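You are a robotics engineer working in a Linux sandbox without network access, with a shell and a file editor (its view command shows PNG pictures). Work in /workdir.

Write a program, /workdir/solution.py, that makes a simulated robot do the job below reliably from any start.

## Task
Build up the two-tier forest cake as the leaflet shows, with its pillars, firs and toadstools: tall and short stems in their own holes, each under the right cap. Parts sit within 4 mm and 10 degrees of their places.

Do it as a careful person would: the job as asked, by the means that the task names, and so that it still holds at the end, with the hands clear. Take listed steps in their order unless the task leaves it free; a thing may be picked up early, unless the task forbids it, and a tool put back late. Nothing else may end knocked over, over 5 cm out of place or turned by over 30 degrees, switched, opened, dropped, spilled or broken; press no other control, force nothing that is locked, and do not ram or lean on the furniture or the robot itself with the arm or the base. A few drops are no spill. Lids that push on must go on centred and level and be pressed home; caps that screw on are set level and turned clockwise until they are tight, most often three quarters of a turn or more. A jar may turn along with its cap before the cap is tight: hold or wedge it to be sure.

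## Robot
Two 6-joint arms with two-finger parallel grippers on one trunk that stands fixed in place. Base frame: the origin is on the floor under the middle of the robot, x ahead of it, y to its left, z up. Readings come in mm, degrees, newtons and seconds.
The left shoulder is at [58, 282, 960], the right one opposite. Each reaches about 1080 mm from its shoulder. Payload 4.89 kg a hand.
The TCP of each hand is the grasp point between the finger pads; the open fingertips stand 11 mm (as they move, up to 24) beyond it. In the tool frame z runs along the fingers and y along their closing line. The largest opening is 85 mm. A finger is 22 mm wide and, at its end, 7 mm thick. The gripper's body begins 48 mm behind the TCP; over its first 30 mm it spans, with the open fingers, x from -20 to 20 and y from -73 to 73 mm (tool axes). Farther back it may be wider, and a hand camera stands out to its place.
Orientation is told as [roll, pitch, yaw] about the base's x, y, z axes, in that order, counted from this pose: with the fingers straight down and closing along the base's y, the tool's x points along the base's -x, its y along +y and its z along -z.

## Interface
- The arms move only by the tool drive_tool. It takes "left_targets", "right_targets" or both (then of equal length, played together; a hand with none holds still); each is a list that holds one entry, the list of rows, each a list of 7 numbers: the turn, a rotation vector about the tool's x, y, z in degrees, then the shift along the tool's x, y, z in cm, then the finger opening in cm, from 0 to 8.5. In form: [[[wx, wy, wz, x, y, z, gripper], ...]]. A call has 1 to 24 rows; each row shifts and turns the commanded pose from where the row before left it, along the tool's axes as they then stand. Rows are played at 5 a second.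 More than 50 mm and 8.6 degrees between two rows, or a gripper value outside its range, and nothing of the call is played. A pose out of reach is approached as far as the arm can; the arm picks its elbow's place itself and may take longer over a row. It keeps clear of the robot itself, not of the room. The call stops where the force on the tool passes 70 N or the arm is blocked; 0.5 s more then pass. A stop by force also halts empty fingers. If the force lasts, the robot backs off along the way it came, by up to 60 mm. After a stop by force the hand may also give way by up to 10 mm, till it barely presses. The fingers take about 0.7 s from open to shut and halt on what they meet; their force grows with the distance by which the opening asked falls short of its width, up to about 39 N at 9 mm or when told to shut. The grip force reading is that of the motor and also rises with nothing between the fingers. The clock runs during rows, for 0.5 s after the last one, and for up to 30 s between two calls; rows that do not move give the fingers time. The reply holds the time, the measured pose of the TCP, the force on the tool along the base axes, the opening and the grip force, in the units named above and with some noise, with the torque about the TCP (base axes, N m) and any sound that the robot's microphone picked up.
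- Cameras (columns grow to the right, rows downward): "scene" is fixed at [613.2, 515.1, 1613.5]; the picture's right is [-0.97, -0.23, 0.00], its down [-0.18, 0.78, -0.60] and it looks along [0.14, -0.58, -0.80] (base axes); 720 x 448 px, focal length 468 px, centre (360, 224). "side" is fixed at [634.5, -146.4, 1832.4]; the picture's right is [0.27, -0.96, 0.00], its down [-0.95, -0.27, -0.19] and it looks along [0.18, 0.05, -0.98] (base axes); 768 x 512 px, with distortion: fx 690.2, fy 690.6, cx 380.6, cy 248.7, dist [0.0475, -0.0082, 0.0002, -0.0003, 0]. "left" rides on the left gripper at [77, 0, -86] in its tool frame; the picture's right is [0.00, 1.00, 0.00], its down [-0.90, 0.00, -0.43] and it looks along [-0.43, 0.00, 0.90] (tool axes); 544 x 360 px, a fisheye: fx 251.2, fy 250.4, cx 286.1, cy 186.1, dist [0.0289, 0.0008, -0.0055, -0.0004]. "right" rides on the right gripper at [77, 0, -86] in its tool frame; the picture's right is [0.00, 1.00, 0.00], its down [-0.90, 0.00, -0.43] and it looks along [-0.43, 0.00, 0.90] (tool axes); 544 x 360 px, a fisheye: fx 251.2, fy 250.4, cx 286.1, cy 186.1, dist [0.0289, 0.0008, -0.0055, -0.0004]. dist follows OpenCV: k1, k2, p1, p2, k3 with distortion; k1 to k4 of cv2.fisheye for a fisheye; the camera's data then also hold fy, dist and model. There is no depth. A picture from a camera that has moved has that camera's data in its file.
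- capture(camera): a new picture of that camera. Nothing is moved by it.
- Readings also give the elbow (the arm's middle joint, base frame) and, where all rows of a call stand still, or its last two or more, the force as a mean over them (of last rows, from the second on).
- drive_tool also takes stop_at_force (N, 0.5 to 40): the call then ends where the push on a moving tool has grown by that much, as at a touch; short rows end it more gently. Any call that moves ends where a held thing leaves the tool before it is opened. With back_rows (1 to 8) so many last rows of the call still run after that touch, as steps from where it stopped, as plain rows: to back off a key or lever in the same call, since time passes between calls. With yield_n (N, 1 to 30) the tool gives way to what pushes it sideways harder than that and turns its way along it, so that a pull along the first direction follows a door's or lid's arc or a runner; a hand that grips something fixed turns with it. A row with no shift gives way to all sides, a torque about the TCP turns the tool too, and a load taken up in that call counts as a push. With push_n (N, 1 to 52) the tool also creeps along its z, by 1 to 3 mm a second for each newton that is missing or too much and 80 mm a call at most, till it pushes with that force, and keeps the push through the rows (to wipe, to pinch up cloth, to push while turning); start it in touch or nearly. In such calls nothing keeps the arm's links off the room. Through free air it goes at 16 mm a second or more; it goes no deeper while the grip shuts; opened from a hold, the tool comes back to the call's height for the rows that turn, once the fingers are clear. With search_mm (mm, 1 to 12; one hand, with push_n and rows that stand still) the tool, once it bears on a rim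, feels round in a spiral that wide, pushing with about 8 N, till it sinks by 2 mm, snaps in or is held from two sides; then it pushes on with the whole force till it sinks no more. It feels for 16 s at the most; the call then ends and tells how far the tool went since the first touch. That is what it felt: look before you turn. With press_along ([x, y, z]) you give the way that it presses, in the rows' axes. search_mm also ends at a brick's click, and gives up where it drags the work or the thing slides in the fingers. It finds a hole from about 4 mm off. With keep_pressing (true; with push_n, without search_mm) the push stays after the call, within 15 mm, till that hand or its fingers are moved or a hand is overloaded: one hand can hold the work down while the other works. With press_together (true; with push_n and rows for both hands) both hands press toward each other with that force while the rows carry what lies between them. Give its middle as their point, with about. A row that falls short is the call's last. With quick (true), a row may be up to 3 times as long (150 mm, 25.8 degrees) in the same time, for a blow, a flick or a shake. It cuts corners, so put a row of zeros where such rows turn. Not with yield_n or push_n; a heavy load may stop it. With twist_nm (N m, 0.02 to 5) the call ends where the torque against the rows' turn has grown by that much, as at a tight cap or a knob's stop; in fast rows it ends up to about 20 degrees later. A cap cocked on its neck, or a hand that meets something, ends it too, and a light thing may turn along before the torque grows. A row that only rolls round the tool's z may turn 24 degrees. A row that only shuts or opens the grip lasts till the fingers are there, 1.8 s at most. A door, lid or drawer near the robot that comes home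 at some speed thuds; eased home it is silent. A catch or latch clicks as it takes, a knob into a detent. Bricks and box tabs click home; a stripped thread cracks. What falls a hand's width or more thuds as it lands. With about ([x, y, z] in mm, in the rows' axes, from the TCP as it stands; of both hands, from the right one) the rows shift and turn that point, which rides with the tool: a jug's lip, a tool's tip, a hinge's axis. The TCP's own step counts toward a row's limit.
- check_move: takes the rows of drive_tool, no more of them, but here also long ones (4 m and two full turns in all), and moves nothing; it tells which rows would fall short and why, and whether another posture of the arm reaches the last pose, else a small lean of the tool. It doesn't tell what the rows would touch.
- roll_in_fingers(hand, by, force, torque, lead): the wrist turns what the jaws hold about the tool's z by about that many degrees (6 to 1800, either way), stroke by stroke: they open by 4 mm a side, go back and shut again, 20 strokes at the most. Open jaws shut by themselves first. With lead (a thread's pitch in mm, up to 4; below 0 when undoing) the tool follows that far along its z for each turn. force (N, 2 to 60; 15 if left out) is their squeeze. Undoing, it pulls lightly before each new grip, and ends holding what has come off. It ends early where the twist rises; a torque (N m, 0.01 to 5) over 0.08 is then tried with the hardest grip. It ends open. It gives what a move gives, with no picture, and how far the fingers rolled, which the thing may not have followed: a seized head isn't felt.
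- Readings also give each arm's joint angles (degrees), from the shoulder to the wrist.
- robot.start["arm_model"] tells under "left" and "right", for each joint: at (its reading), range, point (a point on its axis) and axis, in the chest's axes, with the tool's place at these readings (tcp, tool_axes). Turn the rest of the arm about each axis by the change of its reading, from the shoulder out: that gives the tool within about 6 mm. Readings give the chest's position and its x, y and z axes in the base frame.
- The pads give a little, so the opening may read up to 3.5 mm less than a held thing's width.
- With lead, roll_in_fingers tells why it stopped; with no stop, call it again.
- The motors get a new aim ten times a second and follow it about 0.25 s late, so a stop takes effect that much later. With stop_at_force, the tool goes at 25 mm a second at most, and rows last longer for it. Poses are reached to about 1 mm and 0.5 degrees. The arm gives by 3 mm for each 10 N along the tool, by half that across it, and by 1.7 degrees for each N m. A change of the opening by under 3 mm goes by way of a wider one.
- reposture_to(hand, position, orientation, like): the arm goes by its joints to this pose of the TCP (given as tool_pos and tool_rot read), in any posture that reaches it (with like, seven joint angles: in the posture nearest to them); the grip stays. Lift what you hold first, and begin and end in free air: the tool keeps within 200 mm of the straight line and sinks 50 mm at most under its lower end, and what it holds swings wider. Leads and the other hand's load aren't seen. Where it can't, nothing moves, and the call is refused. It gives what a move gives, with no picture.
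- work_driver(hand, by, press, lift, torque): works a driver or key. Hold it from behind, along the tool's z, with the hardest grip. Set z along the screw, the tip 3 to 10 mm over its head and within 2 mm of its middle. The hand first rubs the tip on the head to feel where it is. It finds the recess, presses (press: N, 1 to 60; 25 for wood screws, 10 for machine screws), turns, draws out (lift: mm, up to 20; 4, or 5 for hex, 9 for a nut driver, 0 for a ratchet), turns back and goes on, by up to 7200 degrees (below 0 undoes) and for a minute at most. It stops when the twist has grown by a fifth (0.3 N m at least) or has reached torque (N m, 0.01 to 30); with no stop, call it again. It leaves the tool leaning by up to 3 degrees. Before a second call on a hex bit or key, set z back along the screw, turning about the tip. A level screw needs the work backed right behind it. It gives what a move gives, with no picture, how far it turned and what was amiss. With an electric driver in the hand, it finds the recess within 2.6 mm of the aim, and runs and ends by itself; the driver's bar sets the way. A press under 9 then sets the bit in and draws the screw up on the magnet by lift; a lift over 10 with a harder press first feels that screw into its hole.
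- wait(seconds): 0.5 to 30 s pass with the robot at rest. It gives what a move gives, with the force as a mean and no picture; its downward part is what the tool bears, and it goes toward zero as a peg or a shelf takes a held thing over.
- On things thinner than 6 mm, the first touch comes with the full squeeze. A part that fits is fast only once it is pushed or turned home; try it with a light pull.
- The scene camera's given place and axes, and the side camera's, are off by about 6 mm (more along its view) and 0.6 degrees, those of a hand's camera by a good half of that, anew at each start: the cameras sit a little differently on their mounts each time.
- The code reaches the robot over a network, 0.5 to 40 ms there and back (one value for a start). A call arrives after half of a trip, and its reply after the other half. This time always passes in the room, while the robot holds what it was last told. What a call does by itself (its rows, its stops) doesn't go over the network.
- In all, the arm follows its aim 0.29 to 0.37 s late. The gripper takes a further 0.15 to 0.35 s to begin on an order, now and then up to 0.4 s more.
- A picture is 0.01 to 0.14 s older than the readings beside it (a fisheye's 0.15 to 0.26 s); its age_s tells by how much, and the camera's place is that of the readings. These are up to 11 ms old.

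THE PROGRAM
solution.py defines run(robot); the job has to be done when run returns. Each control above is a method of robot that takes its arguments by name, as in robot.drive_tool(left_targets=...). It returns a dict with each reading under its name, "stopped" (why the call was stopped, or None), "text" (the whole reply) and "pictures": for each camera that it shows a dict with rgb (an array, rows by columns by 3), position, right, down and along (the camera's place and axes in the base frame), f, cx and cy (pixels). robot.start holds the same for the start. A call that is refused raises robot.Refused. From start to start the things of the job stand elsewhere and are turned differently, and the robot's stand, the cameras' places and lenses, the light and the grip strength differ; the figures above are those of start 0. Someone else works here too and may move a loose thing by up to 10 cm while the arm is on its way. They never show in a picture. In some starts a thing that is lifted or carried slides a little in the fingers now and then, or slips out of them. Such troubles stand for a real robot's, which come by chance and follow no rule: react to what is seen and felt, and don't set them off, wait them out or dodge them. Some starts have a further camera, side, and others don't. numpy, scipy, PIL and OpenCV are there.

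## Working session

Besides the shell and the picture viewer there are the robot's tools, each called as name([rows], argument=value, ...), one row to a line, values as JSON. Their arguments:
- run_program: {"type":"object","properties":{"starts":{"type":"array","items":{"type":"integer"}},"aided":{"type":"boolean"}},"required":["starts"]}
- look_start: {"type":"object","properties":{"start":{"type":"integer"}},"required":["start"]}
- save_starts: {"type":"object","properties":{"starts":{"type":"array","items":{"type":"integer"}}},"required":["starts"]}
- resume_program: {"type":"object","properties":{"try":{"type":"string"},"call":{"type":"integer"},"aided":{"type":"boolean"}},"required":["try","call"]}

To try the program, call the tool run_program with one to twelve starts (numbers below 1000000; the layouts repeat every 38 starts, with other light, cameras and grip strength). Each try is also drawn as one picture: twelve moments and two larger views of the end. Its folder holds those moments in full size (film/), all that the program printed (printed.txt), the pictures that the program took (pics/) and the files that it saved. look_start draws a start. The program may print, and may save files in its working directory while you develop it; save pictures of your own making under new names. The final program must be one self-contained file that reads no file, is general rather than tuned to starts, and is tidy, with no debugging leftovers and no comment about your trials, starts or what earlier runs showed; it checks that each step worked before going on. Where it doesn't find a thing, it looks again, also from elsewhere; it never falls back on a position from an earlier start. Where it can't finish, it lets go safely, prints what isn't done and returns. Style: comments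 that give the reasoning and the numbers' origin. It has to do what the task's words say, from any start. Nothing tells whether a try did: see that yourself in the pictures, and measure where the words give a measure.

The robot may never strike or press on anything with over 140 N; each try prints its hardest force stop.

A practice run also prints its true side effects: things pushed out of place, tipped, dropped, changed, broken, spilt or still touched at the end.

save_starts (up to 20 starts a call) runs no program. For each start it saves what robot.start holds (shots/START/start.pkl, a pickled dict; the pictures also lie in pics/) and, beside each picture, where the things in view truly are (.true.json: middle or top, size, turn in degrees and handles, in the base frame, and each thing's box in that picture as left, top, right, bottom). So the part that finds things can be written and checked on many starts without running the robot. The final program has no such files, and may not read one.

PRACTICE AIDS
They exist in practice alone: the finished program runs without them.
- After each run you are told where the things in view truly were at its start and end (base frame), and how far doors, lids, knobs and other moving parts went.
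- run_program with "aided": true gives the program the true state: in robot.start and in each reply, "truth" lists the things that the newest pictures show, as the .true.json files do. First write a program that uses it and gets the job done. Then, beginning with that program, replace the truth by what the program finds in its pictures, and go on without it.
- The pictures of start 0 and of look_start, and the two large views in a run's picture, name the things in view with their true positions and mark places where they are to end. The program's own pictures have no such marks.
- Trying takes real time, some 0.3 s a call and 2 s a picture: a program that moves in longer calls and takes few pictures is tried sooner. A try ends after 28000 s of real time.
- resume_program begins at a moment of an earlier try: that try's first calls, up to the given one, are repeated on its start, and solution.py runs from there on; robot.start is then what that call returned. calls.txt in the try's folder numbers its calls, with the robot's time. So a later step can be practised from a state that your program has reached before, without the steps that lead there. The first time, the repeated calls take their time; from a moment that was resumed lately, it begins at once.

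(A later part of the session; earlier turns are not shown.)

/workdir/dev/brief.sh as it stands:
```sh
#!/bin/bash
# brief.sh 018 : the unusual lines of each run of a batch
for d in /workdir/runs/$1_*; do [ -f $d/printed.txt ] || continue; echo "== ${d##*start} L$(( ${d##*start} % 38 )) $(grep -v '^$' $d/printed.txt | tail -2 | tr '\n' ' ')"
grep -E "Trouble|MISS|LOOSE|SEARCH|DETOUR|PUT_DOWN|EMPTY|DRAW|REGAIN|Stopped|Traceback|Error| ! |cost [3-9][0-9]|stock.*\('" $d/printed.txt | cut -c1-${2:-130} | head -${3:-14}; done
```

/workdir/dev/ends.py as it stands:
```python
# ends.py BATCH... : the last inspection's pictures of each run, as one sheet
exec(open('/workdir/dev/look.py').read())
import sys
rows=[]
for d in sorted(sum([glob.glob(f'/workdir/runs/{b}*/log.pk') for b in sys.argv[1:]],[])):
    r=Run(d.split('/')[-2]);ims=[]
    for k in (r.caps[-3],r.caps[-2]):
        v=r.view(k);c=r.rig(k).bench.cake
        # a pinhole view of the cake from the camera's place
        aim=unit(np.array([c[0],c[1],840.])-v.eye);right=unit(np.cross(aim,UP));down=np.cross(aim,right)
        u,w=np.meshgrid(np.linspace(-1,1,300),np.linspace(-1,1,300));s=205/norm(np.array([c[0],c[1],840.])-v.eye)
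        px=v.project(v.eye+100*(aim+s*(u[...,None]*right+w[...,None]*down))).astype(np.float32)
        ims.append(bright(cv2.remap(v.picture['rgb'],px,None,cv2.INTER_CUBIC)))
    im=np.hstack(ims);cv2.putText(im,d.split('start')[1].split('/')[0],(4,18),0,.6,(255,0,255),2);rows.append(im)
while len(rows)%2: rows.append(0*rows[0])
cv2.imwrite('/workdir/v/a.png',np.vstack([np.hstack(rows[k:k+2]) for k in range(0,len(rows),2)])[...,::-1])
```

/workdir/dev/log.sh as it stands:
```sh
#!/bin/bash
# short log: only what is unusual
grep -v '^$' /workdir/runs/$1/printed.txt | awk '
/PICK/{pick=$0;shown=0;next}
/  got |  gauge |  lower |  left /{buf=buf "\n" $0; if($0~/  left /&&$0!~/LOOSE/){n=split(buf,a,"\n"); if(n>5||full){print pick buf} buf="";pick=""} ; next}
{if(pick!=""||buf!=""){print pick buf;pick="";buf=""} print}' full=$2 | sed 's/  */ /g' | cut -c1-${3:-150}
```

View /workdir/v/a.png

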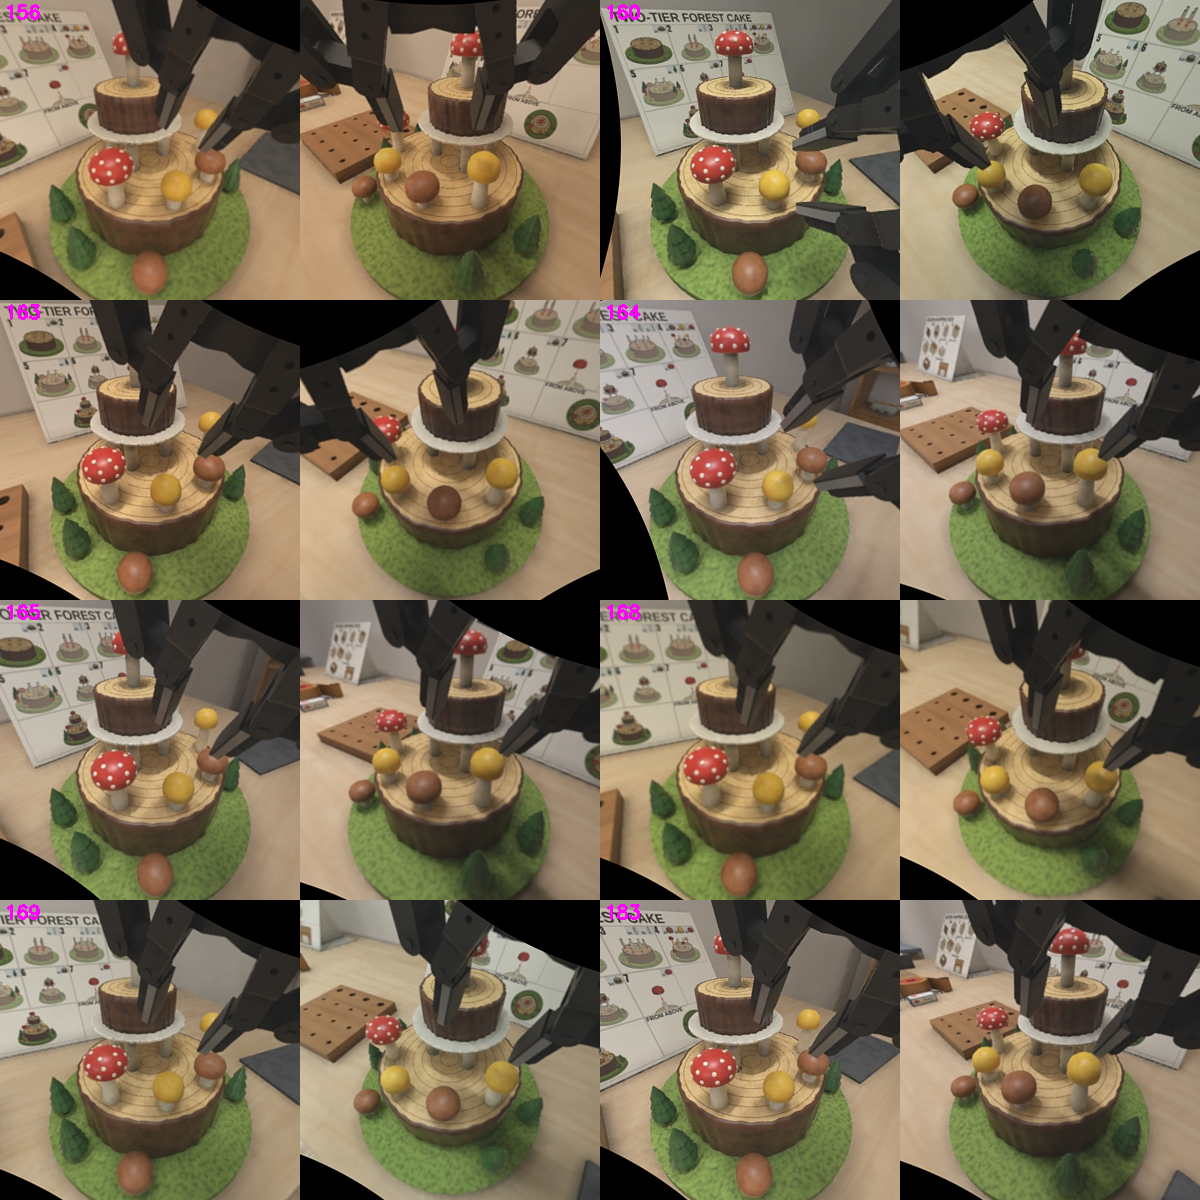

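run_program(starts=[195,197,238,199,204,208,210,211,213,214])

```text
start 195: the program ran to its end; ended at 1350 s after 911 calls; force stops 0; side effects: none; picture: runs/019_start195/film.png
truly, at the start (base frame, mm): forest cake middle [813.0, -85.0, 780.0], turned -90.0 degrees; cake pillar middle [917.0, 330.0, 801.0], turned -62.0 degrees; cake pillar middle [941.0, 286.0, 801.0], turned -62.0 degrees; cake pillar middle [964.0, 242.0, 801.0], turned -62.0 degrees; cake pillar middle [987.0, 197.0, 801.0], turned -62.0 degrees; small cake tier middle [883.0, -359.0, 791.0], turned 66.0 degrees; tall toadstool stem middle [852.0, 239.0, 788.0], turned -62.0 degrees; red toadstool cap middle [744.0, -304.0, 758.0], turned -94.0 degrees; short toadstool stem middle [785.0, 260.0, 777.0], turned -62.0 degrees; yellow toadstool cap middle [671.0, -363.0, 759.0], turned -94.0 degrees; short toadstool stem middle [889.0, 108.0, 761.0], turned 7.0 degrees; brown toadstool cap middle [757.0, -440.0, 758.0], turned 174.0 degrees; tall toadstool stem middle [899.0, 151.0, 788.0], turned -62.0 degrees; yellow toadstool cap middle [701.0, -488.0, 751.0], turned 6.0 degrees; short toadstool stem middle [704.0, 186.0, 761.0], turned -11.0 degrees; brown toadstool cap middle [668.0, -289.0, 758.0], turned 112.0 degrees
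truly, at the end (base frame, mm): forest cake middle [813.0, -85.0, 780.0], turned -90.0 degrees; cake pillar middle [871.0, -112.0, 815.0], turned -107.0 degrees; cake pillar middle [815.0, -113.0, 815.0], turned -114.0 degrees; cake pillar middle [871.0, -57.0, 815.0], turned -100.0 degrees; cake pillar middle [815.0, -57.0, 815.0], turned -99.0 degrees; small cake tier middle [843.0, -86.0, 912.0], turned 90.0 degrees; tall toadstool stem middle [780.0, -12.0, 841.0], turned -130.0 degrees; red toadstool cap middle [779.0, -12.0, 876.0], turned -42.0 degrees; short toadstool stem middle [738.0, -115.0, 830.0], turned -64.0 degrees; yellow toadstool cap middle [780.0, -159.0, 877.0], turned -108.0 degrees; short toadstool stem middle [737.0, -55.0, 830.0], turned -54.0 degrees; brown toadstool cap middle [716.0, -3.0, 788.0], turned 18.0 degrees; tall toadstool stem middle [780.0, -160.0, 841.0], turned -31.0 degrees; yellow toadstool cap middle [737.0, -54.0, 854.0], turned -17.0 degrees; short toadstool stem middle [716.0, -3.0, 765.0], turned 43.0 degrees; brown toadstool cap middle [738.0, -115.0, 853.0], turned 68.0 degrees

start 197: the program ran to its end; ended at 1301 s after 910 calls; force stops 0; side effects: none; picture: runs/019_start197/film.png
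truly, at the start (base frame, mm): forest cake middle [831.0, -45.0, 780.0], turned -94.0 degrees; cake pillar middle [900.0, 313.0, 801.0], turned -87.0 degrees; cake pillar middle [902.0, 263.0, 801.0], turned -87.0 degrees; cake pillar middle [905.0, 213.0, 801.0], turned -87.0 degrees; cake pillar middle [907.0, 163.0, 801.0], turned -87.0 degrees; small cake tier middle [1083.0, -249.0, 791.0], turned -84.0 degrees; tall toadstool stem middle [803.0, 259.0, 788.0], turned -87.0 degrees; red toadstool cap middle [777.0, -291.0, 758.0], turned -86.0 degrees; short toadstool stem middle [776.0, 424.0, 761.0], turned 112.0 degrees; yellow toadstool cap middle [713.0, -359.0, 759.0], turned -86.0 degrees; short toadstool stem middle [757.0, 157.0, 777.0], turned -87.0 degrees; brown toadstool cap middle [786.0, -418.0, 758.0], turned -86.0 degrees; tall toadstool stem middle [807.0, 159.0, 788.0], turned -87.0 degrees; yellow toadstool cap middle [718.0, -423.0, 759.0], turned -86.0 degrees; short toadstool stem middle [755.0, 207.0, 777.0], turned -87.0 degrees; brown toadstool cap middle [709.0, -295.0, 758.0], turned -86.0 degrees
truly, at the end (base frame, mm): forest cake middle [832.0, -45.0, 780.0], turned -94.0 degrees; cake pillar middle [832.0, -73.0, 815.0], turned -104.0 degrees; cake pillar middle [835.0, -17.0, 816.0], turned -133.0 degrees; cake pillar middle [892.0, -21.0, 816.0], turned -170.0 degrees; cake pillar middle [887.0, -77.0, 815.0], turned -161.0 degrees; small cake tier middle [862.0, -48.0, 912.0], turned -93.0 degrees; tall toadstool stem middle [803.0, 31.0, 841.0], turned -163.0 degrees; red toadstool cap middle [803.0, 31.0, 876.0], turned -100.0 degrees; short toadstool stem middle [740.0, 44.0, 765.0], turned 21.0 degrees; yellow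 toadstool cap middle [794.0, -116.0, 877.0], turned -34.0 degrees; short toadstool stem middle [754.0, -70.0, 830.0], turned -124.0 degrees; brown toadstool cap middle [741.0, 43.0, 788.0], turned -40.0 degrees; tall toadstool stem middle [793.0, -116.0, 841.0], turned -87.0 degrees; yellow toadstool cap middle [760.0, -9.0, 854.0], turned 3.0 degrees; short toadstool stem middle [759.0, -9.0, 830.0], turned -64.0 degrees; brown toadstool cap middle [755.0, -70.0, 853.0], turned -20.0 degrees

start 238: the program ran to its end; ended at 1305 s after 879 calls; force stops 0; side effects: none; picture: runs/019_start238/film.png
truly, at the start (base frame, mm): forest cake middle [813.0, 15.0, 780.0], turned -90.0 degrees; cake pillar middle [898.0, 380.0, 801.0], turned -90.0 degrees; cake pillar middle [898.0, 330.0, 801.0], turned -90.0 degrees; cake pillar middle [898.0, 280.0, 801.0], turned -90.0 degrees; cake pillar middle [898.0, 230.0, 801.0], turned -90.0 degrees; small cake tier middle [975.0, -253.0, 791.0], turned 76.0 degrees; tall toadstool stem middle [798.0, 330.0, 788.0], turned -90.0 degrees; red toadstool cap middle [839.0, -261.0, 758.0], turned -90.0 degrees; short toadstool stem middle [695.0, 378.0, 747.0], turned 105.0 degrees; yellow toadstool cap middle [771.0, -325.0, 759.0], turned -90.0 degrees; short toadstool stem middle [729.0, 190.0, 761.0], turned -94.0 degrees; brown toadstool cap middle [839.0, -389.0, 758.0], turned -90.0 degrees; tall toadstool stem middle [798.0, 230.0, 788.0], turned -90.0 degrees; yellow toadstool cap middle [665.0, -272.0, 751.0], turned -68.0 degrees; short toadstool stem middle [693.0, 280.0, 747.0], turned -94.0 degrees; brown toadstool cap middle [746.0, -270.0, 758.0], turned 48.0 degrees
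truly, at the end (base frame, mm): forest cake middle [813.0, 15.0, 780.0], turned -90.0 degrees; cake pillar middle [815.0, -13.0, 815.0], turned -90.0 degrees; cake pillar middle [872.0, 42.0, 815.0], turned -90.0 degrees; cake pillar middle [816.0, 43.0, 815.0], turned -120.0 degrees; cake pillar middle [871.0, -13.0, 815.0], turned -150.0 degrees; small cake tier middle [844.0, 16.0, 912.0], turned 89.0 degrees; tall toadstool stem middle [781.0, 89.0, 841.0], turned -112.0 degrees; red toadstool cap middle [844.0, 16.0, 965.0], turned -127.0 degrees; short toadstool stem middle [738.0, 46.0, 830.0], turned 98.0 degrees; yellow toadstool cap middle [738.0, 46.0, 854.0], turned 30.0 degrees; short toadstool stem middle [715.0, 98.0, 765.0], turned -32.0 degrees; brown toadstool cap middle [738.0, -15.0, 853.0], turned -37.0 degrees; tall toadstool stem middle [781.0, -59.0, 841.0], turned 165.0 degrees; yellow toadstool cap middle [781.0, -59.0, 877.0], turned -9.0 degrees; short toadstool stem middle [738.0, -15.0, 830.0], turned 141.0 degrees; brown toadstool cap middle [715.0, 98.0, 788.0], turned 34.0 degrees

start 199: the program ran to its end; ended at 1286 s after 865 calls; force stops 0; side effects: none; picture: runs/019_start199/film.png
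truly, at the start (base frame, mm): forest cake middle [779.0, -176.0, 780.0], turned -88.0 degrees; cake pillar middle [935.0, 179.0, 801.0], turned -87.0 degrees; cake pillar middle [938.0, 129.0, 801.0], turned -87.0 degrees; cake pillar middle [940.0, 79.0, 801.0], turned -87.0 degrees; cake pillar middle [942.0, 29.0, 801.0], turned -87.0 degrees; small cake tier middle [885.0, -435.0, 791.0], turned 147.0 degrees; tall toadstool stem middle [838.0, 124.0, 788.0], turned -87.0 degrees; red toadstool cap middle [724.0, -438.0, 758.0], turned -82.0 degrees; short toadstool stem middle [723.0, 219.0, 761.0], turned -121.0 degrees; yellow toadstool cap middle [666.0, -512.0, 759.0], turned -82.0 degrees; short toadstool stem middle [792.0, 22.0, 777.0], turned -87.0 degrees; brown toadstool cap middle [743.0, -565.0, 758.0], turned -82.0 degrees; tall toadstool stem middle [842.0, 24.0, 788.0], turned -87.0 degrees; yellow toadstool cap middle [676.0, -575.0, 759.0], turned -82.0 degrees; short toadstool stem middle [790.0, 72.0, 777.0], turned -87.0 degrees; brown toadstool cap middle [657.0, -448.0, 758.0], turned -82.0 degrees
truly, at the end (base frame, mm): forest cake middle [779.0, -176.0, 780.0], turned -88.0 degrees; cake pillar middle [837.0, -146.0, 815.0], turned -125.0 degrees; cake pillar middle [779.0, -147.0, 815.0], turned -132.0 degrees; cake pillar middle [782.0, -204.0, 815.0], turned -64.0 degrees; cake pillar middle [837.0, -202.0, 815.0], turned -64.0 degrees; small cake tier middle [808.0, -175.0, 912.0], turned -178.0 degrees; tall toadstool stem middle [743.0, -102.0, 841.0], turned -125.0 degrees; red toadstool cap middle [808.0, -175.0, 965.0], turned -95.0 degrees; short toadstool stem middle [679.0, -97.0, 765.0], turned 97.0 degrees;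 yellow toadstool cap middle [749.0, -251.0, 877.0], turned -38.0 degrees; short toadstool stem middle [705.0, -208.0, 830.0], turned -73.0 degrees; brown toadstool cap middle [705.0, -207.0, 853.0], turned -38.0 degrees; tall toadstool stem middle [749.0, -251.0, 841.0], turned -65.0 degrees; yellow toadstool cap middle [703.0, -147.0, 854.0], turned -79.0 degrees; short toadstool stem middle [703.0, -147.0, 830.0], turned -54.0 degrees; brown toadstool cap middle [679.0, -97.0, 788.0], turned 91.0 degrees

start 204: the program ran to its end; ended at 1276 s after 879 calls; force stops 0; side effects: none; picture: runs/019_start204/film.png
truly, at the start (base frame, mm): forest cake middle [813.0, -85.0, 780.0], turned -90.0 degrees; cake pillar middle [956.0, 265.0, 801.0], turned -94.0 degrees; cake pillar middle [953.0, 215.0, 801.0], turned -94.0 degrees; cake pillar middle [949.0, 166.0, 801.0], turned -94.0 degrees; cake pillar middle [946.0, 116.0, 801.0], turned -94.0 degrees; small cake tier middle [896.0, -353.0, 791.0], turned -5.0 degrees; tall toadstool stem middle [853.0, 223.0, 788.0], turned -94.0 degrees; red toadstool cap middle [768.0, -300.0, 758.0], turned -92.0 degrees; short toadstool stem middle [781.0, 345.0, 761.0], turned -84.0 degrees; yellow toadstool cap middle [698.0, -362.0, 759.0], turned -92.0 degrees; short toadstool stem middle [785.0, 92.0, 761.0], turned -164.0 degrees; brown toadstool cap middle [764.0, -428.0, 758.0], turned -92.0 degrees; tall toadstool stem middle [846.0, 123.0, 788.0], turned -94.0 degrees; yellow toadstool cap middle [712.0, -495.0, 751.0], turned 174.0 degrees; short toadstool stem middle [709.0, 198.0, 761.0], turned 2.0 degrees; brown toadstool cap middle [700.0, -298.0, 758.0], turned -92.0 degrees
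truly, at the end (base frame, mm): forest cake middle [813.0, -85.0, 780.0], turned -90.0 degrees; cake pillar middle [871.0, -113.0, 815.0], turned -124.0 degrees; cake pillar middle [816.0, -57.0, 815.0], turned -131.0 degrees; cake pillar middle [871.0, -57.0, 815.0], turned -162.0 degrees; cake pillar middle [815.0, -113.0, 815.0], turned 168.0 degrees; small cake tier middle [844.0, -86.0, 912.0], turned 0.0 degrees; tall toadstool stem middle [779.0, -11.0, 841.0], turned -145.0 degrees; red toadstool cap middle [779.0, -11.0, 876.0], turned -39.0 degrees; short toadstool stem middle [738.0, -54.0, 830.0], turned 153.0 degrees; yellow toadstool cap middle [780.0, -158.0, 877.0], turned -92.0 degrees; short toadstool stem middle [738.0, -115.0, 830.0], turned -179.0 degrees; brown toadstool cap middle [715.0, -2.0, 788.0], turned -18.0 degrees; tall toadstool stem middle [780.0, -159.0, 841.0], turned -71.0 degrees; yellow toadstool cap middle [737.0, -54.0, 854.0], turned -178.0 degrees; short toadstool stem middle [715.0, -2.0, 765.0], turned 53.0 degrees; brown toadstool cap middle [738.0, -115.0, 853.0], turned -91.0 degrees

start 208: the program ran to its end; ended at 1270 s after 858 calls; force stops 0; side effects: none; picture: runs/019_start208/film.png
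truly, at the start (base frame, mm): forest cake middle [785.0, -74.0, 780.0], turned -86.0 degrees; cake pillar middle [941.0, 292.0, 801.0], turned -92.0 degrees; cake pillar middle [939.0, 242.0, 801.0], turned -92.0 degrees; cake pillar middle [938.0, 192.0, 801.0], turned -92.0 degrees; cake pillar middle [936.0, 142.0, 801.0], turned -92.0 degrees; small cake tier middle [914.0, -338.0, 791.0], turned -82.0 degrees; tall toadstool stem middle [839.0, 245.0, 788.0], turned -92.0 degrees; red toadstool cap middle [741.0, -347.0, 758.0], turned -83.0 degrees; short toadstool stem middle [758.0, 376.0, 761.0], turned -18.0 degrees; yellow toadstool cap middle [681.0, -418.0, 759.0], turned -83.0 degrees; short toadstool stem middle [786.0, 147.0, 777.0], turned -92.0 degrees; brown toadstool cap middle [776.0, -467.0, 758.0], turned 162.0 degrees; tall toadstool stem middle [836.0, 145.0, 788.0], turned -92.0 degrees; yellow toadstool cap middle [688.0, -482.0, 759.0], turned -83.0 degrees; short toadstool stem middle [788.0, 197.0, 777.0], turned -92.0 degrees; brown toadstool cap middle [704.0, -268.0, 750.0], turned 5.0 degrees
truly, at the end (base frame, mm): forest cake middle [785.0, -74.0, 780.0], turned -86.0 degrees; cake pillar middle [844.0, -99.0, 815.0], turned -114.0 degrees; cake pillar middle [841.0, -43.0, 815.0], turned -92.0 degrees; cake pillar middle [785.0, -46.0, 815.0], turned -122.0 degrees; cake pillar middle [789.0, -103.0, 815.0], turned 178.0 degrees; small cake tier middle [815.0, -72.0, 912.0], turned -87.0 degrees; tall toadstool stem middle [748.0, -3.0, 841.0], turned -107.0 degrees; red toadstool cap middle [815.0, -72.0, 965.0], turned -106.0 degrees; short toadstool stem middle [712.0, -109.0, 830.0], turned -115.0 degrees; yellow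 toadstool cap middle [709.0, -48.0, 854.0], turned -83.0 degrees; short toadstool stem middle [681.0, 2.0, 765.0], turned -145.0 degrees; brown toadstool cap middle [681.0, 2.0, 788.0], turned -166.0 degrees; tall toadstool stem middle [757.0, -150.0, 841.0], turned -69.0 degrees; yellow toadstool cap middle [757.0, -150.0, 877.0], turned -32.0 degrees; short toadstool stem middle [708.0, -48.0, 830.0], turned -136.0 degrees; brown toadstool cap middle [712.0, -109.0, 853.0], turned 42.0 degrees

start 210: the program ran to its end; ended at 1328 s after 912 calls; force stops 0; side effects: none; picture: runs/019_start210/film.png
truly, at the start (base frame, mm): forest cake middle [795.0, -36.0, 780.0], turned -89.0 degrees; cake pillar middle [884.0, 318.0, 801.0], turned -87.0 degrees; cake pillar middle [886.0, 269.0, 801.0], turned -87.0 degrees; cake pillar middle [889.0, 219.0, 801.0], turned -87.0 degrees; cake pillar middle [891.0, 169.0, 801.0], turned -87.0 degrees; small cake tier middle [1001.0, -313.0, 791.0], turned -14.0 degrees; tall toadstool stem middle [787.0, 264.0, 788.0], turned -87.0 degrees; red toadstool cap middle [845.0, -288.0, 758.0], turned -55.0 degrees; short toadstool stem middle [746.0, 385.0, 761.0], turned -46.0 degrees; yellow toadstool cap middle [774.0, -372.0, 759.0], turned -85.0 degrees; short toadstool stem middle [741.0, 162.0, 777.0], turned -87.0 degrees; brown toadstool cap middle [847.0, -430.0, 758.0], turned -85.0 degrees; tall toadstool stem middle [791.0, 164.0, 788.0], turned -87.0 degrees; yellow toadstool cap middle [795.0, -464.0, 759.0], turned 2.0 degrees; short toadstool stem middle [739.0, 212.0, 777.0], turned -87.0 degrees; brown toadstool cap middle [769.0, -308.0, 758.0], turned -85.0 degrees
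truly, at the end (base frame, mm): forest cake middle [795.0, -36.0, 780.0], turned -89.0 degrees; cake pillar middle [854.0, -62.0, 815.0], turned -102.0 degrees; cake pillar middle [853.0, -7.0, 815.0], turned -87.0 degrees; cake pillar middle [796.0, -7.0, 815.0], turned -110.0 degrees; cake pillar middle [798.0, -63.0, 815.0], turned 174.0 degrees; small cake tier middle [825.0, -36.0, 912.0], turned 1.0 degrees; tall toadstool stem middle [760.0, 37.0, 841.0], turned -110.0 degrees; red toadstool cap middle [760.0, 37.0, 876.0], turned -178.0 degrees; short toadstool stem middle [696.0, 44.0, 765.0], turned -150.0 degrees; yellow toadstool cap middle [764.0, -110.0, 877.0], turned -61.0 degrees; short toadstool stem middle [722.0, -68.0, 830.0], turned -117.0 degrees; brown toadstool cap middle [722.0, -68.0, 853.0], turned -15.0 degrees; tall toadstool stem middle [765.0, -110.0, 841.0], turned 160.0 degrees; yellow toadstool cap middle [720.0, -6.0, 854.0], turned 10.0 degrees; short toadstool stem middle [720.0, -6.0, 830.0], turned -124.0 degrees; brown toadstool cap middle [696.0, 45.0, 788.0], turned -114.0 degrees

start 211: the program ran to its end; ended at 1353 s after 897 calls; force stops 0; side effects: none; picture: runs/019_start211/film.png
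truly, at the start (base frame, mm): forest cake middle [810.0, -93.0, 780.0], turned -91.0 degrees; cake pillar middle [889.0, 335.0, 801.0], turned -80.0 degrees; cake pillar middle [897.0, 286.0, 801.0], turned -80.0 degrees; cake pillar middle [906.0, 237.0, 801.0], turned -80.0 degrees; cake pillar middle [915.0, 187.0, 801.0], turned -80.0 degrees; small cake tier middle [901.0, -356.0, 791.0], turned -123.0 degrees; tall toadstool stem middle [799.0, 268.0, 788.0], turned -80.0 degrees; red toadstool cap middle [732.0, -316.0, 758.0], turned -80.0 degrees; short toadstool stem middle [703.0, 310.0, 761.0], turned -44.0 degrees; yellow toadstool cap middle [677.0, -391.0, 759.0], turned -80.0 degrees; short toadstool stem middle [780.0, 92.0, 761.0], turned 0.0 degrees; brown toadstool cap middle [755.0, -442.0, 758.0], turned -80.0 degrees; tall toadstool stem middle [816.0, 170.0, 788.0], turned -80.0 degrees; yellow toadstool cap middle [689.0, -454.0, 759.0], turned -80.0 degrees; short toadstool stem middle [758.0, 210.0, 777.0], turned -80.0 degrees; brown toadstool cap middle [665.0, -328.0, 758.0], turned -80.0 degrees
truly, at the end (base frame, mm): forest cake middle [810.0, -93.0, 780.0], turned -91.0 degrees; cake pillar middle [868.0, -122.0, 815.0], turned -110.0 degrees; cake pillar middle [868.0, -65.0, 815.0], turned -102.0 degrees; cake pillar middle [812.0, -64.0, 815.0], turned -125.0 degrees; cake pillar middle [811.0, -120.0, 815.0], turned 168.0 degrees; small cake tier middle [841.0, -92.0, 912.0], turned -91.0 degrees; tall toadstool stem middle [779.0, -18.0, 841.0], turned -131.0 degrees; red toadstool cap middle [779.0, -19.0, 876.0], turned -20.0 degrees; short toadstool stem middle [714.0, -8.0, 765.0], turned -97.0 degrees; yellow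 toadstool cap middle [776.0, -166.0, 877.0], turned -24.0 degrees; short toadstool stem middle [734.0, -122.0, 830.0], turned -15.0 degrees; brown toadstool cap middle [715.0, -8.0, 788.0], turned 130.0 degrees; tall toadstool stem middle [776.0, -165.0, 841.0], turned -64.0 degrees; yellow toadstool cap middle [737.0, -60.0, 854.0], turned -77.0 degrees; short toadstool stem middle [736.0, -61.0, 830.0], turned -54.0 degrees; brown toadstool cap middle [734.0, -123.0, 853.0], turned -99.0 degrees

start 213: the program ran to its end; ended at 2306 s after 1388 calls; force stops 0; side effects: none; picture: runs/019_start213/film.png
truly, at the start (base frame, mm): forest cake middle [824.0, -94.0, 780.0], turned 4.0 degrees; cake pillar middle [931.0, 269.0, 801.0], turned -86.0 degrees; cake pillar middle [934.0, 219.0, 801.0], turned -86.0 degrees; cake pillar middle [937.0, 169.0, 801.0], turned -86.0 degrees; cake pillar middle [940.0, 119.0, 801.0], turned -86.0 degrees; small cake tier middle [957.0, -372.0, 791.0], turned -79.0 degrees; tall toadstool stem middle [834.0, 213.0, 788.0], turned -86.0 degrees; red toadstool cap middle [729.0, -310.0, 758.0], turned -71.0 degrees; short toadstool stem middle [762.0, 355.0, 761.0], turned 30.0 degrees; yellow toadstool cap middle [686.0, -393.0, 759.0], turned -71.0 degrees; short toadstool stem middle [790.0, 110.0, 777.0], turned -86.0 degrees; brown toadstool cap middle [771.0, -431.0, 758.0], turned -71.0 degrees; tall toadstool stem middle [840.0, 113.0, 788.0], turned -86.0 degrees; yellow toadstool cap middle [726.0, -472.0, 759.0], turned 12.0 degrees; short toadstool stem middle [710.0, 183.0, 761.0], turned -95.0 degrees; brown toadstool cap middle [665.0, -332.0, 758.0], turned -71.0 degrees
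truly, at the end (base frame, mm): forest cake middle [824.0, -94.0, 780.0], turned 4.0 degrees; cake pillar middle [792.0, -38.0, 815.0], turned -118.0 degrees; cake pillar middle [848.0, -34.0, 815.0], turned -72.0 degrees; cake pillar middle [852.0, -89.0, 815.0], turned -118.0 degrees; cake pillar middle [796.0, -93.0, 815.0], turned -124.0 degrees; small cake tier middle [821.0, -63.0, 912.0], turned -85.0 degrees; tall toadstool stem middle [752.0, -132.0, 841.0], turned -94.0 degrees; red toadstool cap middle [820.0, -64.0, 966.0], turned -33.0 degrees; short toadstool stem middle [799.0, -171.0, 830.0], turned -96.0 degrees; yellow toadstool cap middle [799.0, -171.0, 854.0], turned -21.0 degrees; short toadstool stem middle [860.0, -167.0, 830.0], turned -94.0 degrees; brown toadstool cap middle [748.0, -197.0, 788.0], turned 70.0 degrees; tall toadstool stem middle [900.0, -122.0, 841.0], turned -155.0 degrees; yellow toadstool cap middle [901.0, -122.0, 877.0], turned -46.0 degrees; short toadstool stem middle [749.0, -197.0, 765.0], turned -120.0 degrees; brown toadstool cap middle [860.0, -167.0, 853.0], turned -83.0 degrees

start 214: the program ran to its end; ended at 1499 s after 971 calls; force stops 0; side effects: none; picture: runs/019_start214/film.png
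truly, at the start (base frame, mm): forest cake middle [805.0, -144.0, 780.0], turned -94.0 degrees; cake pillar middle [825.0, 220.0, 801.0], turned -88.0 degrees; cake pillar middle [827.0, 170.0, 801.0], turned -88.0 degrees; cake pillar middle [829.0, 120.0, 801.0], turned -88.0 degrees; cake pillar middle [831.0, 70.0, 801.0], turned -88.0 degrees; small cake tier middle [874.0, -400.0, 791.0], turned -94.0 degrees; tall toadstool stem middle [727.0, 167.0, 788.0], turned -88.0 degrees; red toadstool cap middle [744.0, -354.0, 758.0], turned -91.0 degrees; short toadstool stem middle [714.0, 280.0, 761.0], turned 44.0 degrees; yellow toadstool cap middle [676.0, -417.0, 759.0], turned -91.0 degrees; short toadstool stem middle [681.0, 65.0, 777.0], turned -88.0 degrees; brown toadstool cap middle [743.0, -482.0, 758.0], turned -91.0 degrees; tall toadstool stem middle [731.0, 67.0, 788.0], turned -88.0 degrees; yellow toadstool cap middle [848.0, -500.0, 751.0], turned 11.0 degrees; short toadstool stem middle [679.0, 115.0, 777.0], turned -88.0 degrees; brown toadstool cap middle [676.0, -353.0, 758.0], turned -91.0 degrees
truly, at the end (base frame, mm): forest cake middle [805.0, -144.0, 780.0], turned -94.0 degrees; cake pillar middle [866.0, -119.0, 815.0], turned -87.0 degrees; cake pillar middle [810.0, -116.0, 815.0], turned -103.0 degrees; cake pillar middle [806.0, -172.0, 815.0], turned -88.0 degrees; cake pillar middle [861.0, -175.0, 815.0], turned -125.0 degrees; small cake tier middle [836.0, -147.0, 912.0], turned -93.0 degrees; tall toadstool stem middle [778.0, -68.0, 841.0], turned -111.0 degrees; red toadstool cap middle [778.0, -68.0, 876.0], turned -57.0 degrees; short toadstool stem middle [714.0, -55.0, 765.0], turned -84.0 degrees; yellow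 toadstool cap middle [733.0, -108.0, 854.0], turned -91.0 degrees; short toadstool stem middle [729.0, -168.0, 830.0], turned -89.0 degrees; brown toadstool cap middle [714.0, -55.0, 788.0], turned -46.0 degrees; tall toadstool stem middle [768.0, -215.0, 841.0], turned -82.0 degrees; yellow toadstool cap middle [768.0, -214.0, 877.0], turned 17.0 degrees; short toadstool stem middle [733.0, -108.0, 830.0], turned -65.0 degrees; brown toadstool cap middle [729.0, -168.0, 853.0], turned -52.0 degrees
```

```bash
cd /workdir && dev/brief.sh 019 150 22; python3 dev/ends.py 019
```

```text
== 195 L5 The cake is built. calls 911 pics 164 cpu 108 MB 280 
[  64   102] SEARCH
[ 755  1100] PICK fir [944 173 756] lean 0 sc 0.55 r tilt 40@58 (6,5) cost 30
== 197 L7 The cake is built. calls 910 pics 152 cpu 100 MB 286 
[ 249   367]   lower MISS (0, 0) short 15.2 off [ 0.9 -0.1] force [ 0.5 -0.1  0.5]
== 199 L9 The cake is built. calls 865 pics 150 cpu 92 MB 282 
== 204 L14 The cake is built. calls 879 pics 150 cpu 97 MB 280 
== 208 L18 The cake is built. calls 858 pics 150 cpu 95 MB 286 
== 210 L20 The cake is built. calls 912 pics 156 cpu 97 MB 283 
[ 588   818]   ! ['stopped in row 7 (right hand): the held thing left the tool; the commanded pose is now the measured one']
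Trouble: the right arm did not get to its goal: stopped in row 7 (right hand): the held thing left the tool; the commanded pose is now the measured on
[ 591   824] EMPTY
Trouble: the yellow has slipped out of the fingers
[ 592   825] SEARCH
== 211 L21 The cake is built. calls 897 pics 152 cpu 95 MB 284 
== 213 L23 The cake is built. calls 1388 pics 241 cpu 320 MB 283 
[  64    98] SEARCH
Trouble: there is no room for the hand at the short's place
[ 376   601] EMPTY
[ 389   632] PUT_DOWN
Trouble: the short is not seen where it was put
[ 398   646] SEARCH
[ 408   661] PLAN_DETOUR
[ 432   702] PUT_DOWN
[ 449   724]   lower MISS (0, 0) short 14.7 off [-1.7  0.8] force [1.3 0.4 0.5]
[ 474   756]   left d [-0.3  1.  -0. ] lean 0.1 sc 0.65 LOOSE
[ 929  1423] PLAN_DETOUR
[ 954  1502] PUT_DOWN
[ 975  1527]   left d [ 0.9 -0.5 -0.1] lean 0.1 sc 0.48 LOOSE
[1008  1589]   lower MISS (0, 0) short 13.3 off [-0.4  0.2] force [ 0.   0.8 -0.4]
[1027  1616]   lower MISS (0, 0) short 14.7 off [-1.7  0.5] force [ 0.6  0.2 -0.2]
[1035  1623]   lower MISS (2.5, 0) short 14.5 off [-0.4 -2.6] force [-0.8  0.6 -0.7]
[1043  1631]   lower MISS (-2.5, 0) short 14.6 off [-0.1  1.6] force [-0.2  0.8 -0.6]
Trouble: there is no room for the hand at the fir's place
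[1059  1664] EMPTY
Trouble: the left arm did not get to its goal: it fell short
[1074  1705] SEARCH
[1085  1726] PLAN_DETOUR
== 214 L24 The cake is built. calls 971 pics 168 cpu 110 MB 281 
[ 701  1032]   ! ['stopped in row 8 (right hand): the held thing left the tool; the commanded pose is now the measured one']
Trouble: the right arm did not get to its goal: stopped in row 8 (right hand): the held thing left the tool; the commanded pose is now the measured on
[ 705  1039] EMPTY
Trouble: the fir has slipped out of the fingers
[ 706  1041] SEARCH
[ 759  1128] PLAN_DETOUR
[ 785  1182] PUT_DOWN
Trouble: the fir is not seen where it was put
[ 812  1228] SEARCH
== 238 L10 The cake is built. calls 879 pics 150 cpu 101 MB 283 
```

View /workdir/v/a.png

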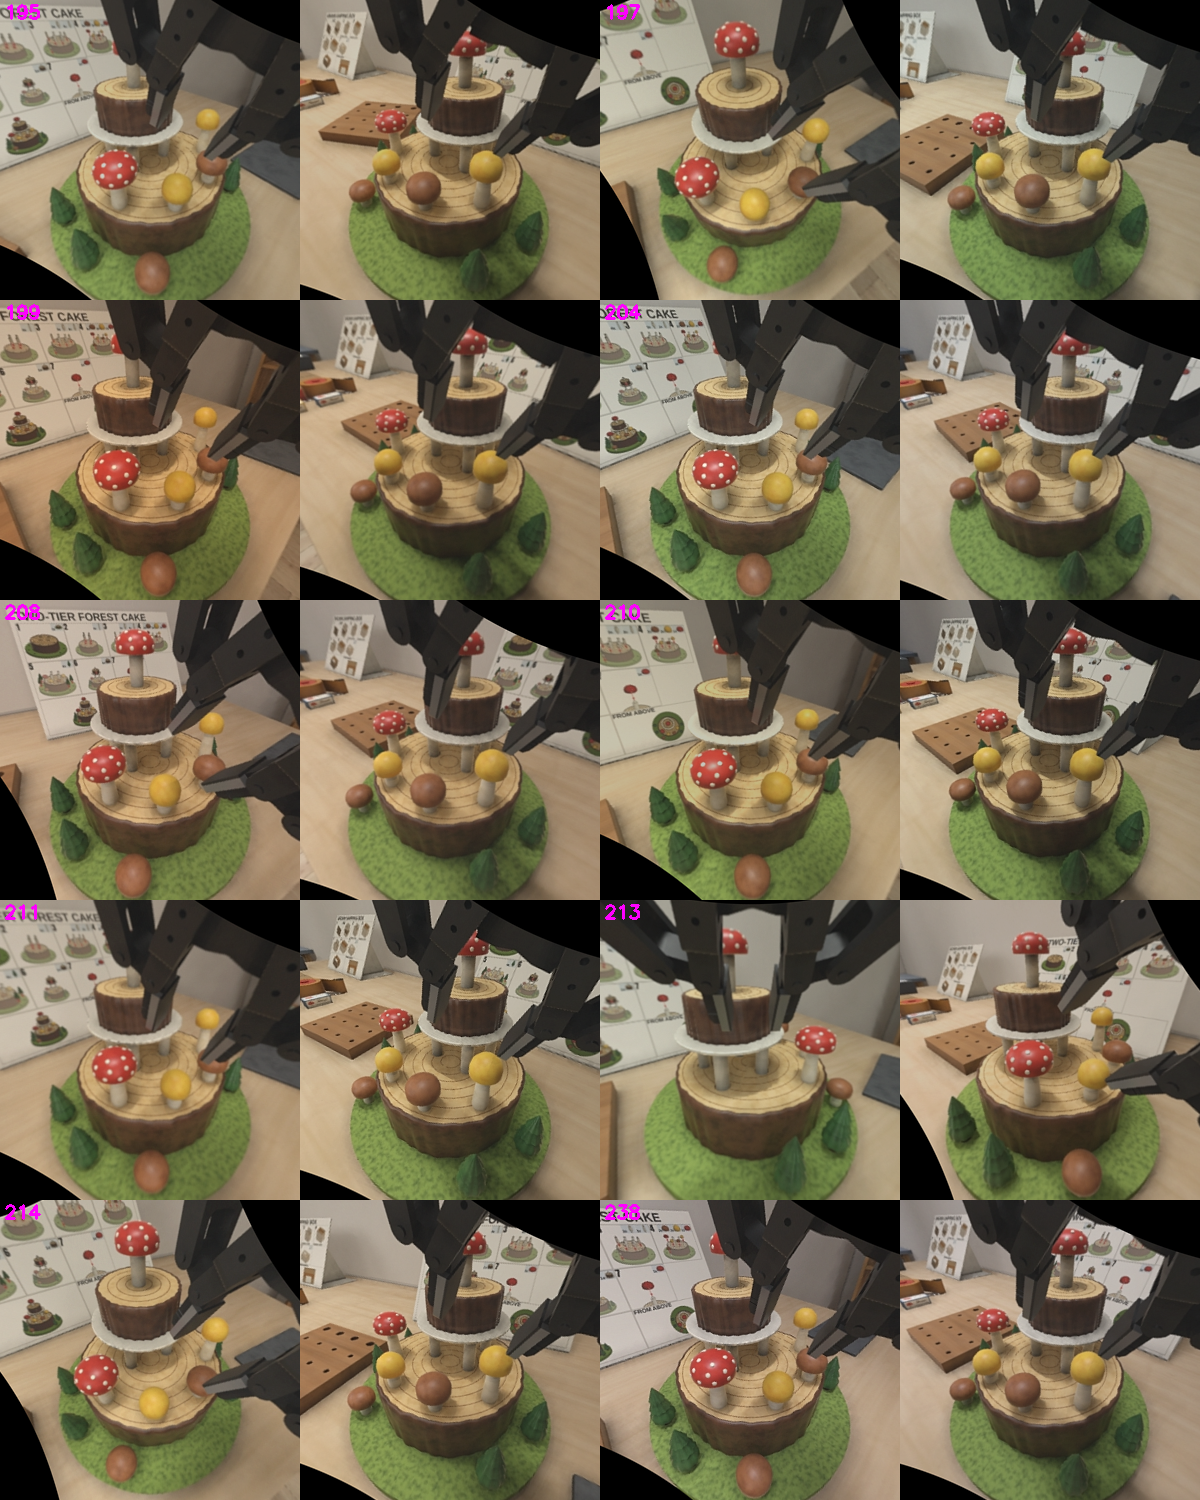

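```bash
cd /workdir && dev/log.sh 019_start213 0 160; dev/log.sh 019_start214 0 160 | tail -32
```

```text
[ 64 98] stock cake [823.3 -93.4 4.2] built 0 loose 19 missing {'short': 1}
[ 64 98] table [ 597. -552. inf inf]
[ 64 98] SEARCH
[ 108 190] stock cake [823.6 -94.3 4.2] built 0 loose 19 missing {'short': 1}
[ 152 263] stock cake [823.6 -93.7 4.1] built 0 loose 20 missing {}
[ 344 544] PICK short [760 356 740] lean 0 sc 0.40 l tilt 20@26 (0,11) cost 10
[ 361 575] got d [ 0.9 -0.2 0. ] sc 0.00 open 15.2
[ 371 589] gauge d [ 8.3 0. -3.6] ang 12.1 sc 0.29 sight 0.9 eye [-131 -73 64]
Trouble: there is no room for the hand at the short's place
[ 376 601] EMPTY
[ 389 632] PUT_DOWN
Trouble: the short is not seen where it was put
[ 398 646] SEARCH
[ 408 661] stock cake [823.7 -93.7 4.8] built 5 loose 15 missing {}
[ 408 661] PLAN_DETOUR
[ 415 674] PICK short [761 358 750] lean 95 sc 0.38 l tilt 60@26 (6,5) cost 29
[ 431 701] got d [0.4 0.4 0.4] sc 0.00 open 15.4
[ 432 702] PUT_DOWN
[ 474 756] PICK short [783 209 756] lean 0 sc 0.65 l tilt 30@26 (-4,7) cost 12
[ 441 716] gauge d [ 2.2 -0. 0.6] ang 1.1 sc 0.43 sight 1.4 eye [-118 -72 96]
[ 449 724] lower MISS (0, 0) short 14.7 off [-1.7 0.8] force [1.3 0.4 0.5]
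[ 461 742] gauge d [-1.5 0.5 -0.3] ang 0.8 sc 0.50 sight 1.5 eye [ 32 -135 98]
[ 468 750] lower in (0, 0) short 3.9 off [0.7 0.4] force [ 0.6 -0.6 2.7]
[ 474 756] left d [-0.3 1. -0. ] lean 0.1 sc 0.65 LOOSE
[ 492 785] got d [0.2 0.3 0. ] sc 0.00 open 14.9
[ 502 802] gauge d [ 1.5 -0. -0.7] ang 1.9 sc 0.39 sight 0.9 eye [-132 -39 96]
[ 502 802] cake d [-2.5 -0.1 0.9] holes 2
[ 514 813] PICK short [789 110 756] lean 0 sc 0.54 r tilt -10@26 (0,11) cost 8
[ 534 846] got d [1.2 0.3 0. ] sc 0.00 open 15.0
[ 543 860] gauge d [ 0.7 -0.2 -1.9] ang 0.9 sc 0.45 sight 0.7 eye [-47 188 91]
[ 543 860] cake d [ 2.5 0.7 -1.2] holes 5
[ 557 874] PICK tall [833 213 756] lean 0 sc 0.58 l tilt -10@36 (0,11) cost 11
[ 575 906] got d [ 0.2 -0.1 0. ] sc 0.00 open 16.6
[ 585 920] gauge d [ 0.3 -0.1 0.7] ang 1.1 sc 0.48 sight 0.9 eye [ 36 -137 94]
[ 585 920] cake d [ 0.1 -1. -0.9] holes 7
[ 639 994] PICK brown [ 771 -432 748] lean 0 sc 0.82 r tilt -10@8 (0,7) cost 10
[ 654 1019] got d [ 0.7 -0.3 -0.2] sc 0.00 open 34.6
[ 665 1036] gauge d [ 1.2 0. -1.6] ang 0.6 sc 0.72 sight 1.1 eye [-49 171 121]
[ 665 1036] cake d [-0.1 1.2 -0.2] holes 4
[ 677 1047] PICK yellow [ 686 -393 749] lean 0 sc 0.83 r tilt 0@6 (-4,7) cost 8
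[ 696 1077] got d [ 0.1 -0.1 0.3] sc 0.00 open 30.5
[ 707 1093] gauge d [ 1. 0. -3.7] ang 0.2 sc 0.70 sight 1.2 eye [-157 -2 67]
[ 707 1093] cake d [ 1.3 -0.3 0.3] holes 1
[ 719 1104] PICK brown [ 665 -333 748] lean 0 sc 0.79 r tilt 0@8 (-4,7) cost 9
[ 737 1133] got d [ 0.2 -0.1 0.4] sc 0.00 open 33.6
[ 747 1149] gauge d [ 2.9 0.1 -2.9] ang 11.7 sc 0.53 sight 1.1 eye [-185 -102 54]
[ 747 1149] cake d [-2.2 0. -0.2] holes 1
[ 810 1233] PICK yellow [ 726 -472 748] lean 0 sc 0.79 r tilt 10@8 (4,7) cost 9
[ 828 1260] got d [ 0.5 -0.7 -0.3] sc 0.00 open 29.9
[ 838 1274] gauge d [-0.6 0.1 -3. ] ang 0.5 sc 0.76 sight 1.2 eye [-79 148 44]
[ 838 1274] cake d [ 0.5 -1.9 0.1] holes 2
[ 850 1286] PICK fir [883 216 756] lean 0 sc 0.46 l tilt -20@28 (0,11) cost 8
[ 868 1326] got d [-0.1 -0.1 0. ] sc 0.00 open 28.7
[ 878 1341] gauge d [-0.9 0.2 -0.1] ang 0.2 sc 0.41 sight 1.2 eye [ 45 -188 90]
[ 878 1341] cake d [-0.4 1.6 -0.2] holes 4
[ 929 1423] PLAN_DETOUR
[ 939 1450] PICK fir [886 166 756] lean 0 sc 0.54 l tilt -10@28 (0,11) cost 5
[ 953 1500] got d [ 0.1 -0. 0. ] sc 0.00 open 28.8
[ 954 1502] PUT_DOWN
[ 975 1527] PICK fir [787 159 756] lean 0 sc 0.48 r tilt 50@58 (8,4) cost 26
[ 963 1513] gauge d [-0.7 -0.1 0.2] ang 0.6 sc 0.51 sight 0.8 eye [-145 -43 149]
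[ 969 1521] lower in (0, 0) short -0.4 off [1.1 0.3] force [ 0.3 -0.4 0.3]
[ 975 1527] left d [ 0.9 -0.5 -0.1] lean 0.1 sc 0.48 LOOSE
[ 993 1567] got d [-0.3 0.3 0. ] sc 0.00 open 17.9
[1003 1582] gauge d [-0.2 0.2 3.2] ang 1.6 sc 0.38 sight 1.1 eye [-167 -92 194]
[1008 1589] lower MISS (0, 0) short 13.3 off [-0.4 0.2] force [ 0. 0.8 -0.4]
[1019 1607] gauge d [ 5.9 -0.5 1.6] ang 6.5 sc 0.33 sight 1.4 eye [ 53 206 157]
[1027 1616] lower MISS (0, 0) short 14.7 off [-1.7 0.5] force [ 0.6 0.2 -0.2]
[1035 1623] lower MISS (2.5, 0) short 14.5 off [-0.4 -2.6] force [-0.8 0.6 -0.7]
[1043 1631] lower MISS (-2.5, 0) short 14.6 off [-0.1 1.6] force [-0.2 0.8 -0.6]
[1054 1649] gauge d [8.1 0.1 9.8] ang 21.5 sc 0.41 sight 0.9 eye [-161 -101 194]
[1054 1649] cake d [ 0.3 1.5 -0.8] holes 2
Trouble: there is no room for the hand at the fir's place
[1059 1664] EMPTY
Trouble: the left arm did not get to its goal: it fell short
[1074 1705] SEARCH
[1085 1726] stock cake [824. -92.2 3. ] built 16 loose 4 missing {}
[1085 1726] PLAN_DETOUR
[1092 1742] PICK fir [875 314 740] lean 0 sc 0.55 l tilt 0@28 (0,11) cost 5
[1108 1798] got d [-0.2 -0.4 0. ] sc 0.00 open 28.3
[1109 1798] PUT_DOWN
[1132 1826] PICK fir [782 210 756] lean 0 sc 0.58 r tilt 50@44 (8,4) cost 27
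[1119 1812] gauge d [-1. 0. 1.7] ang 0.3 sc 0.45 sight 1.2 eye [-126 -122 124]
[1126 1820] lower in (0, 0) short -1.4 off [0.8 0.5] force [1.8 0.5 4.7]
[1132 1826] left d [-0.6 -0.3 -0. ] lean 0.0 sc 0.58 LOOSE
[1152 1869] got d [ 0.6 -0.5 0. ] sc 0.00 open 24.8
[1162 1885] gauge d [ 0.8 -0.1 2.4] ang 2.7 sc 0.36 sight 1.3 eye [-171 -94 196]
[1168 1892] lower in (0, 0) short 1.1 off [ 1.2 -0. ] force [-0.1 1.4 0.2]
[1174 1898] left d [ 0.2 0.8 -0. ] lean 0.1 sc 0.41 
[1174 1898] PLAN_DETOUR
[1185 1926] PICK fir [771 168 789] lean 101 sc 0.55 l tilt 80@58 (-7,4) cost 33
[1203 1985] got d [-1.3 0.6 -0. ] sc 0.00 open 17.6
[1204 1986] PUT_DOWN

[1213 2000] gauge d [ 2. -1.2 1.7] ang 2.5 sc 0.46 sight 1.0 eye [-134 35 98]
[1219 2008] lower in (0, 0) short 0.7 off [ 1. -0.7] force [ 0.3 -0.2 2.2]
[1225 2013] left d [ 1. -0.5 0. ] lean 0.0 sc 0.62 LOOSE
[1225 2013] PLAN_DETOUR
[1235 2034] PICK fir [840 112 756] lean 0 sc 0.62 r tilt -10@58 (-4,7) cost 35
[1250 2085] got d [-0.6 1. 0. ] sc 0.00 open 16.7
[1261 2100] gauge d [ 0.6 -0.2 -0.6] ang 0.5 sc 0.52 sight 0.9 eye [-68 123 98]
[1261 2100] cake d [-1. 0.8 0.4] holes 1
[1273 2112] INSPECT
[1291 2148] stock cake [823.1 -91.1 3.3] built 18 loose 2 missing {}
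[1291 2148] PICK tier [ 957 -372 740] lean 0 sc 0.66 r tilt -10@80 (0,11) cost 6
[1306 2169] got d [0.5 0.5 0. ] sc 0.00 open 15.9
[1315 2184] gauge d [ 0.4 -0. -0.1] ang 0.3 sc 0.49 sight 1.8 eye [ 46 181 -98]
[1324 2205] gauge d [ 0.2 -0.5 6.6] ang 0.6 sc 0.52 sight 1.8 eye [-56 211 7]
[1330 2214] lower in (0, 0) short 0.5 off [-0.4 -0.2] force [ 0.2 1. -3.3]
[1336 2219] left d [ 0. -0.5 0. ] lean 0.2 sc 0.61 
[1371 2267] INSPECT
[1387 2300] stock cake [823.1 -91.1 3.3] built 20 loose 0 missing {}
The cake is built.
calls 1388 pics 241 cpu 320 MB 283
[ 65 101] stock cake [ 806.3 -143.2 266.3] built 0 loose 20 missing {}
[ 65 101] table [ 600. -598.5 inf inf]
[ 680 991] PICK fir [780 119 756] lean 0 sc 0.47 r tilt -20@44 (-4,7) cost 13
[ 698 1027] got d [-0.3 0.4 -0. ] sc 0.00 open 24.7
[ 701 1032] ! ['stopped in row 8 (right hand): the held thing left the tool; the commanded pose is now the measured one']
Trouble: the right arm did not get to its goal: stopped in row 8 (right hand): the held thing left the tool; the commanded pose is now the measured one
[ 705 1039] EMPTY
Trouble: the fir has slipped out of the fingers
[ 706 1041] SEARCH
[ 720 1068] stock cake [ 805.8 -143. 266.2] built 16 loose 4 missing {}
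[ 759 1128] PLAN_DETOUR
[ 771 1153] PICK fir [782 144 789] lean 101 sc 0.45 l tilt 80@28 (-6,5) cost 28
[ 784 1181] got d [-0.4 -0.8 0.6] sc 0.00 open 28.6
[ 785 1182] PUT_DOWN

[ 794 1200] gauge d [-0.3 -0.4 -0.2] ang 1.4 sc 0.63 sight 1.3 eye [ 75 -130 152]
[ 800 1207] lower in (0, 0) short -0.0 off [-0.4 0.2] force [-0.1 -0.7 1.3]
Trouble: the fir is not seen where it was put
[ 812 1228] SEARCH
[ 822 1246] stock cake [ 805.7 -143.3 266.3] built 17 loose 3 missing {}
[ 859 1303] INSPECT
[ 877 1340] stock cake [ 805.7 -143.3 266.3] built 18 loose 2 missing {}
[ 877 1340] PICK tier [ 875 -400 740] lean 0 sc 0.64 r tilt -10@80 (0,11) cost 5
[ 889 1360] got d [-0.7 0.1 0. ] sc 0.00 open 15.7
[ 898 1375] gauge d [-0.3 -0. 0.2] ang 0.3 sc 0.50 sight 1.8 eye [ 37 145 -80]
[ 906 1394] gauge d [ 0.3 0.7 -0.4] ang 0.6 sc 0.50 sight 1.8 eye [ 56 208 2]
[ 912 1403] lower in (0, 0) short 0.8 off [-0.5 -0.8] force [ 0.1 0.1 -1.2]
[ 918 1408] left d [-0.1 -0.6 0. ] lean 0.2 sc 0.62 
[ 953 1457] INSPECT
[ 970 1494] stock cake [ 805.7 -143.3 266.3] built 20 loose 0 missing {}
The cake is built.
calls 971 pics 168 cpu 110 MB 281
```

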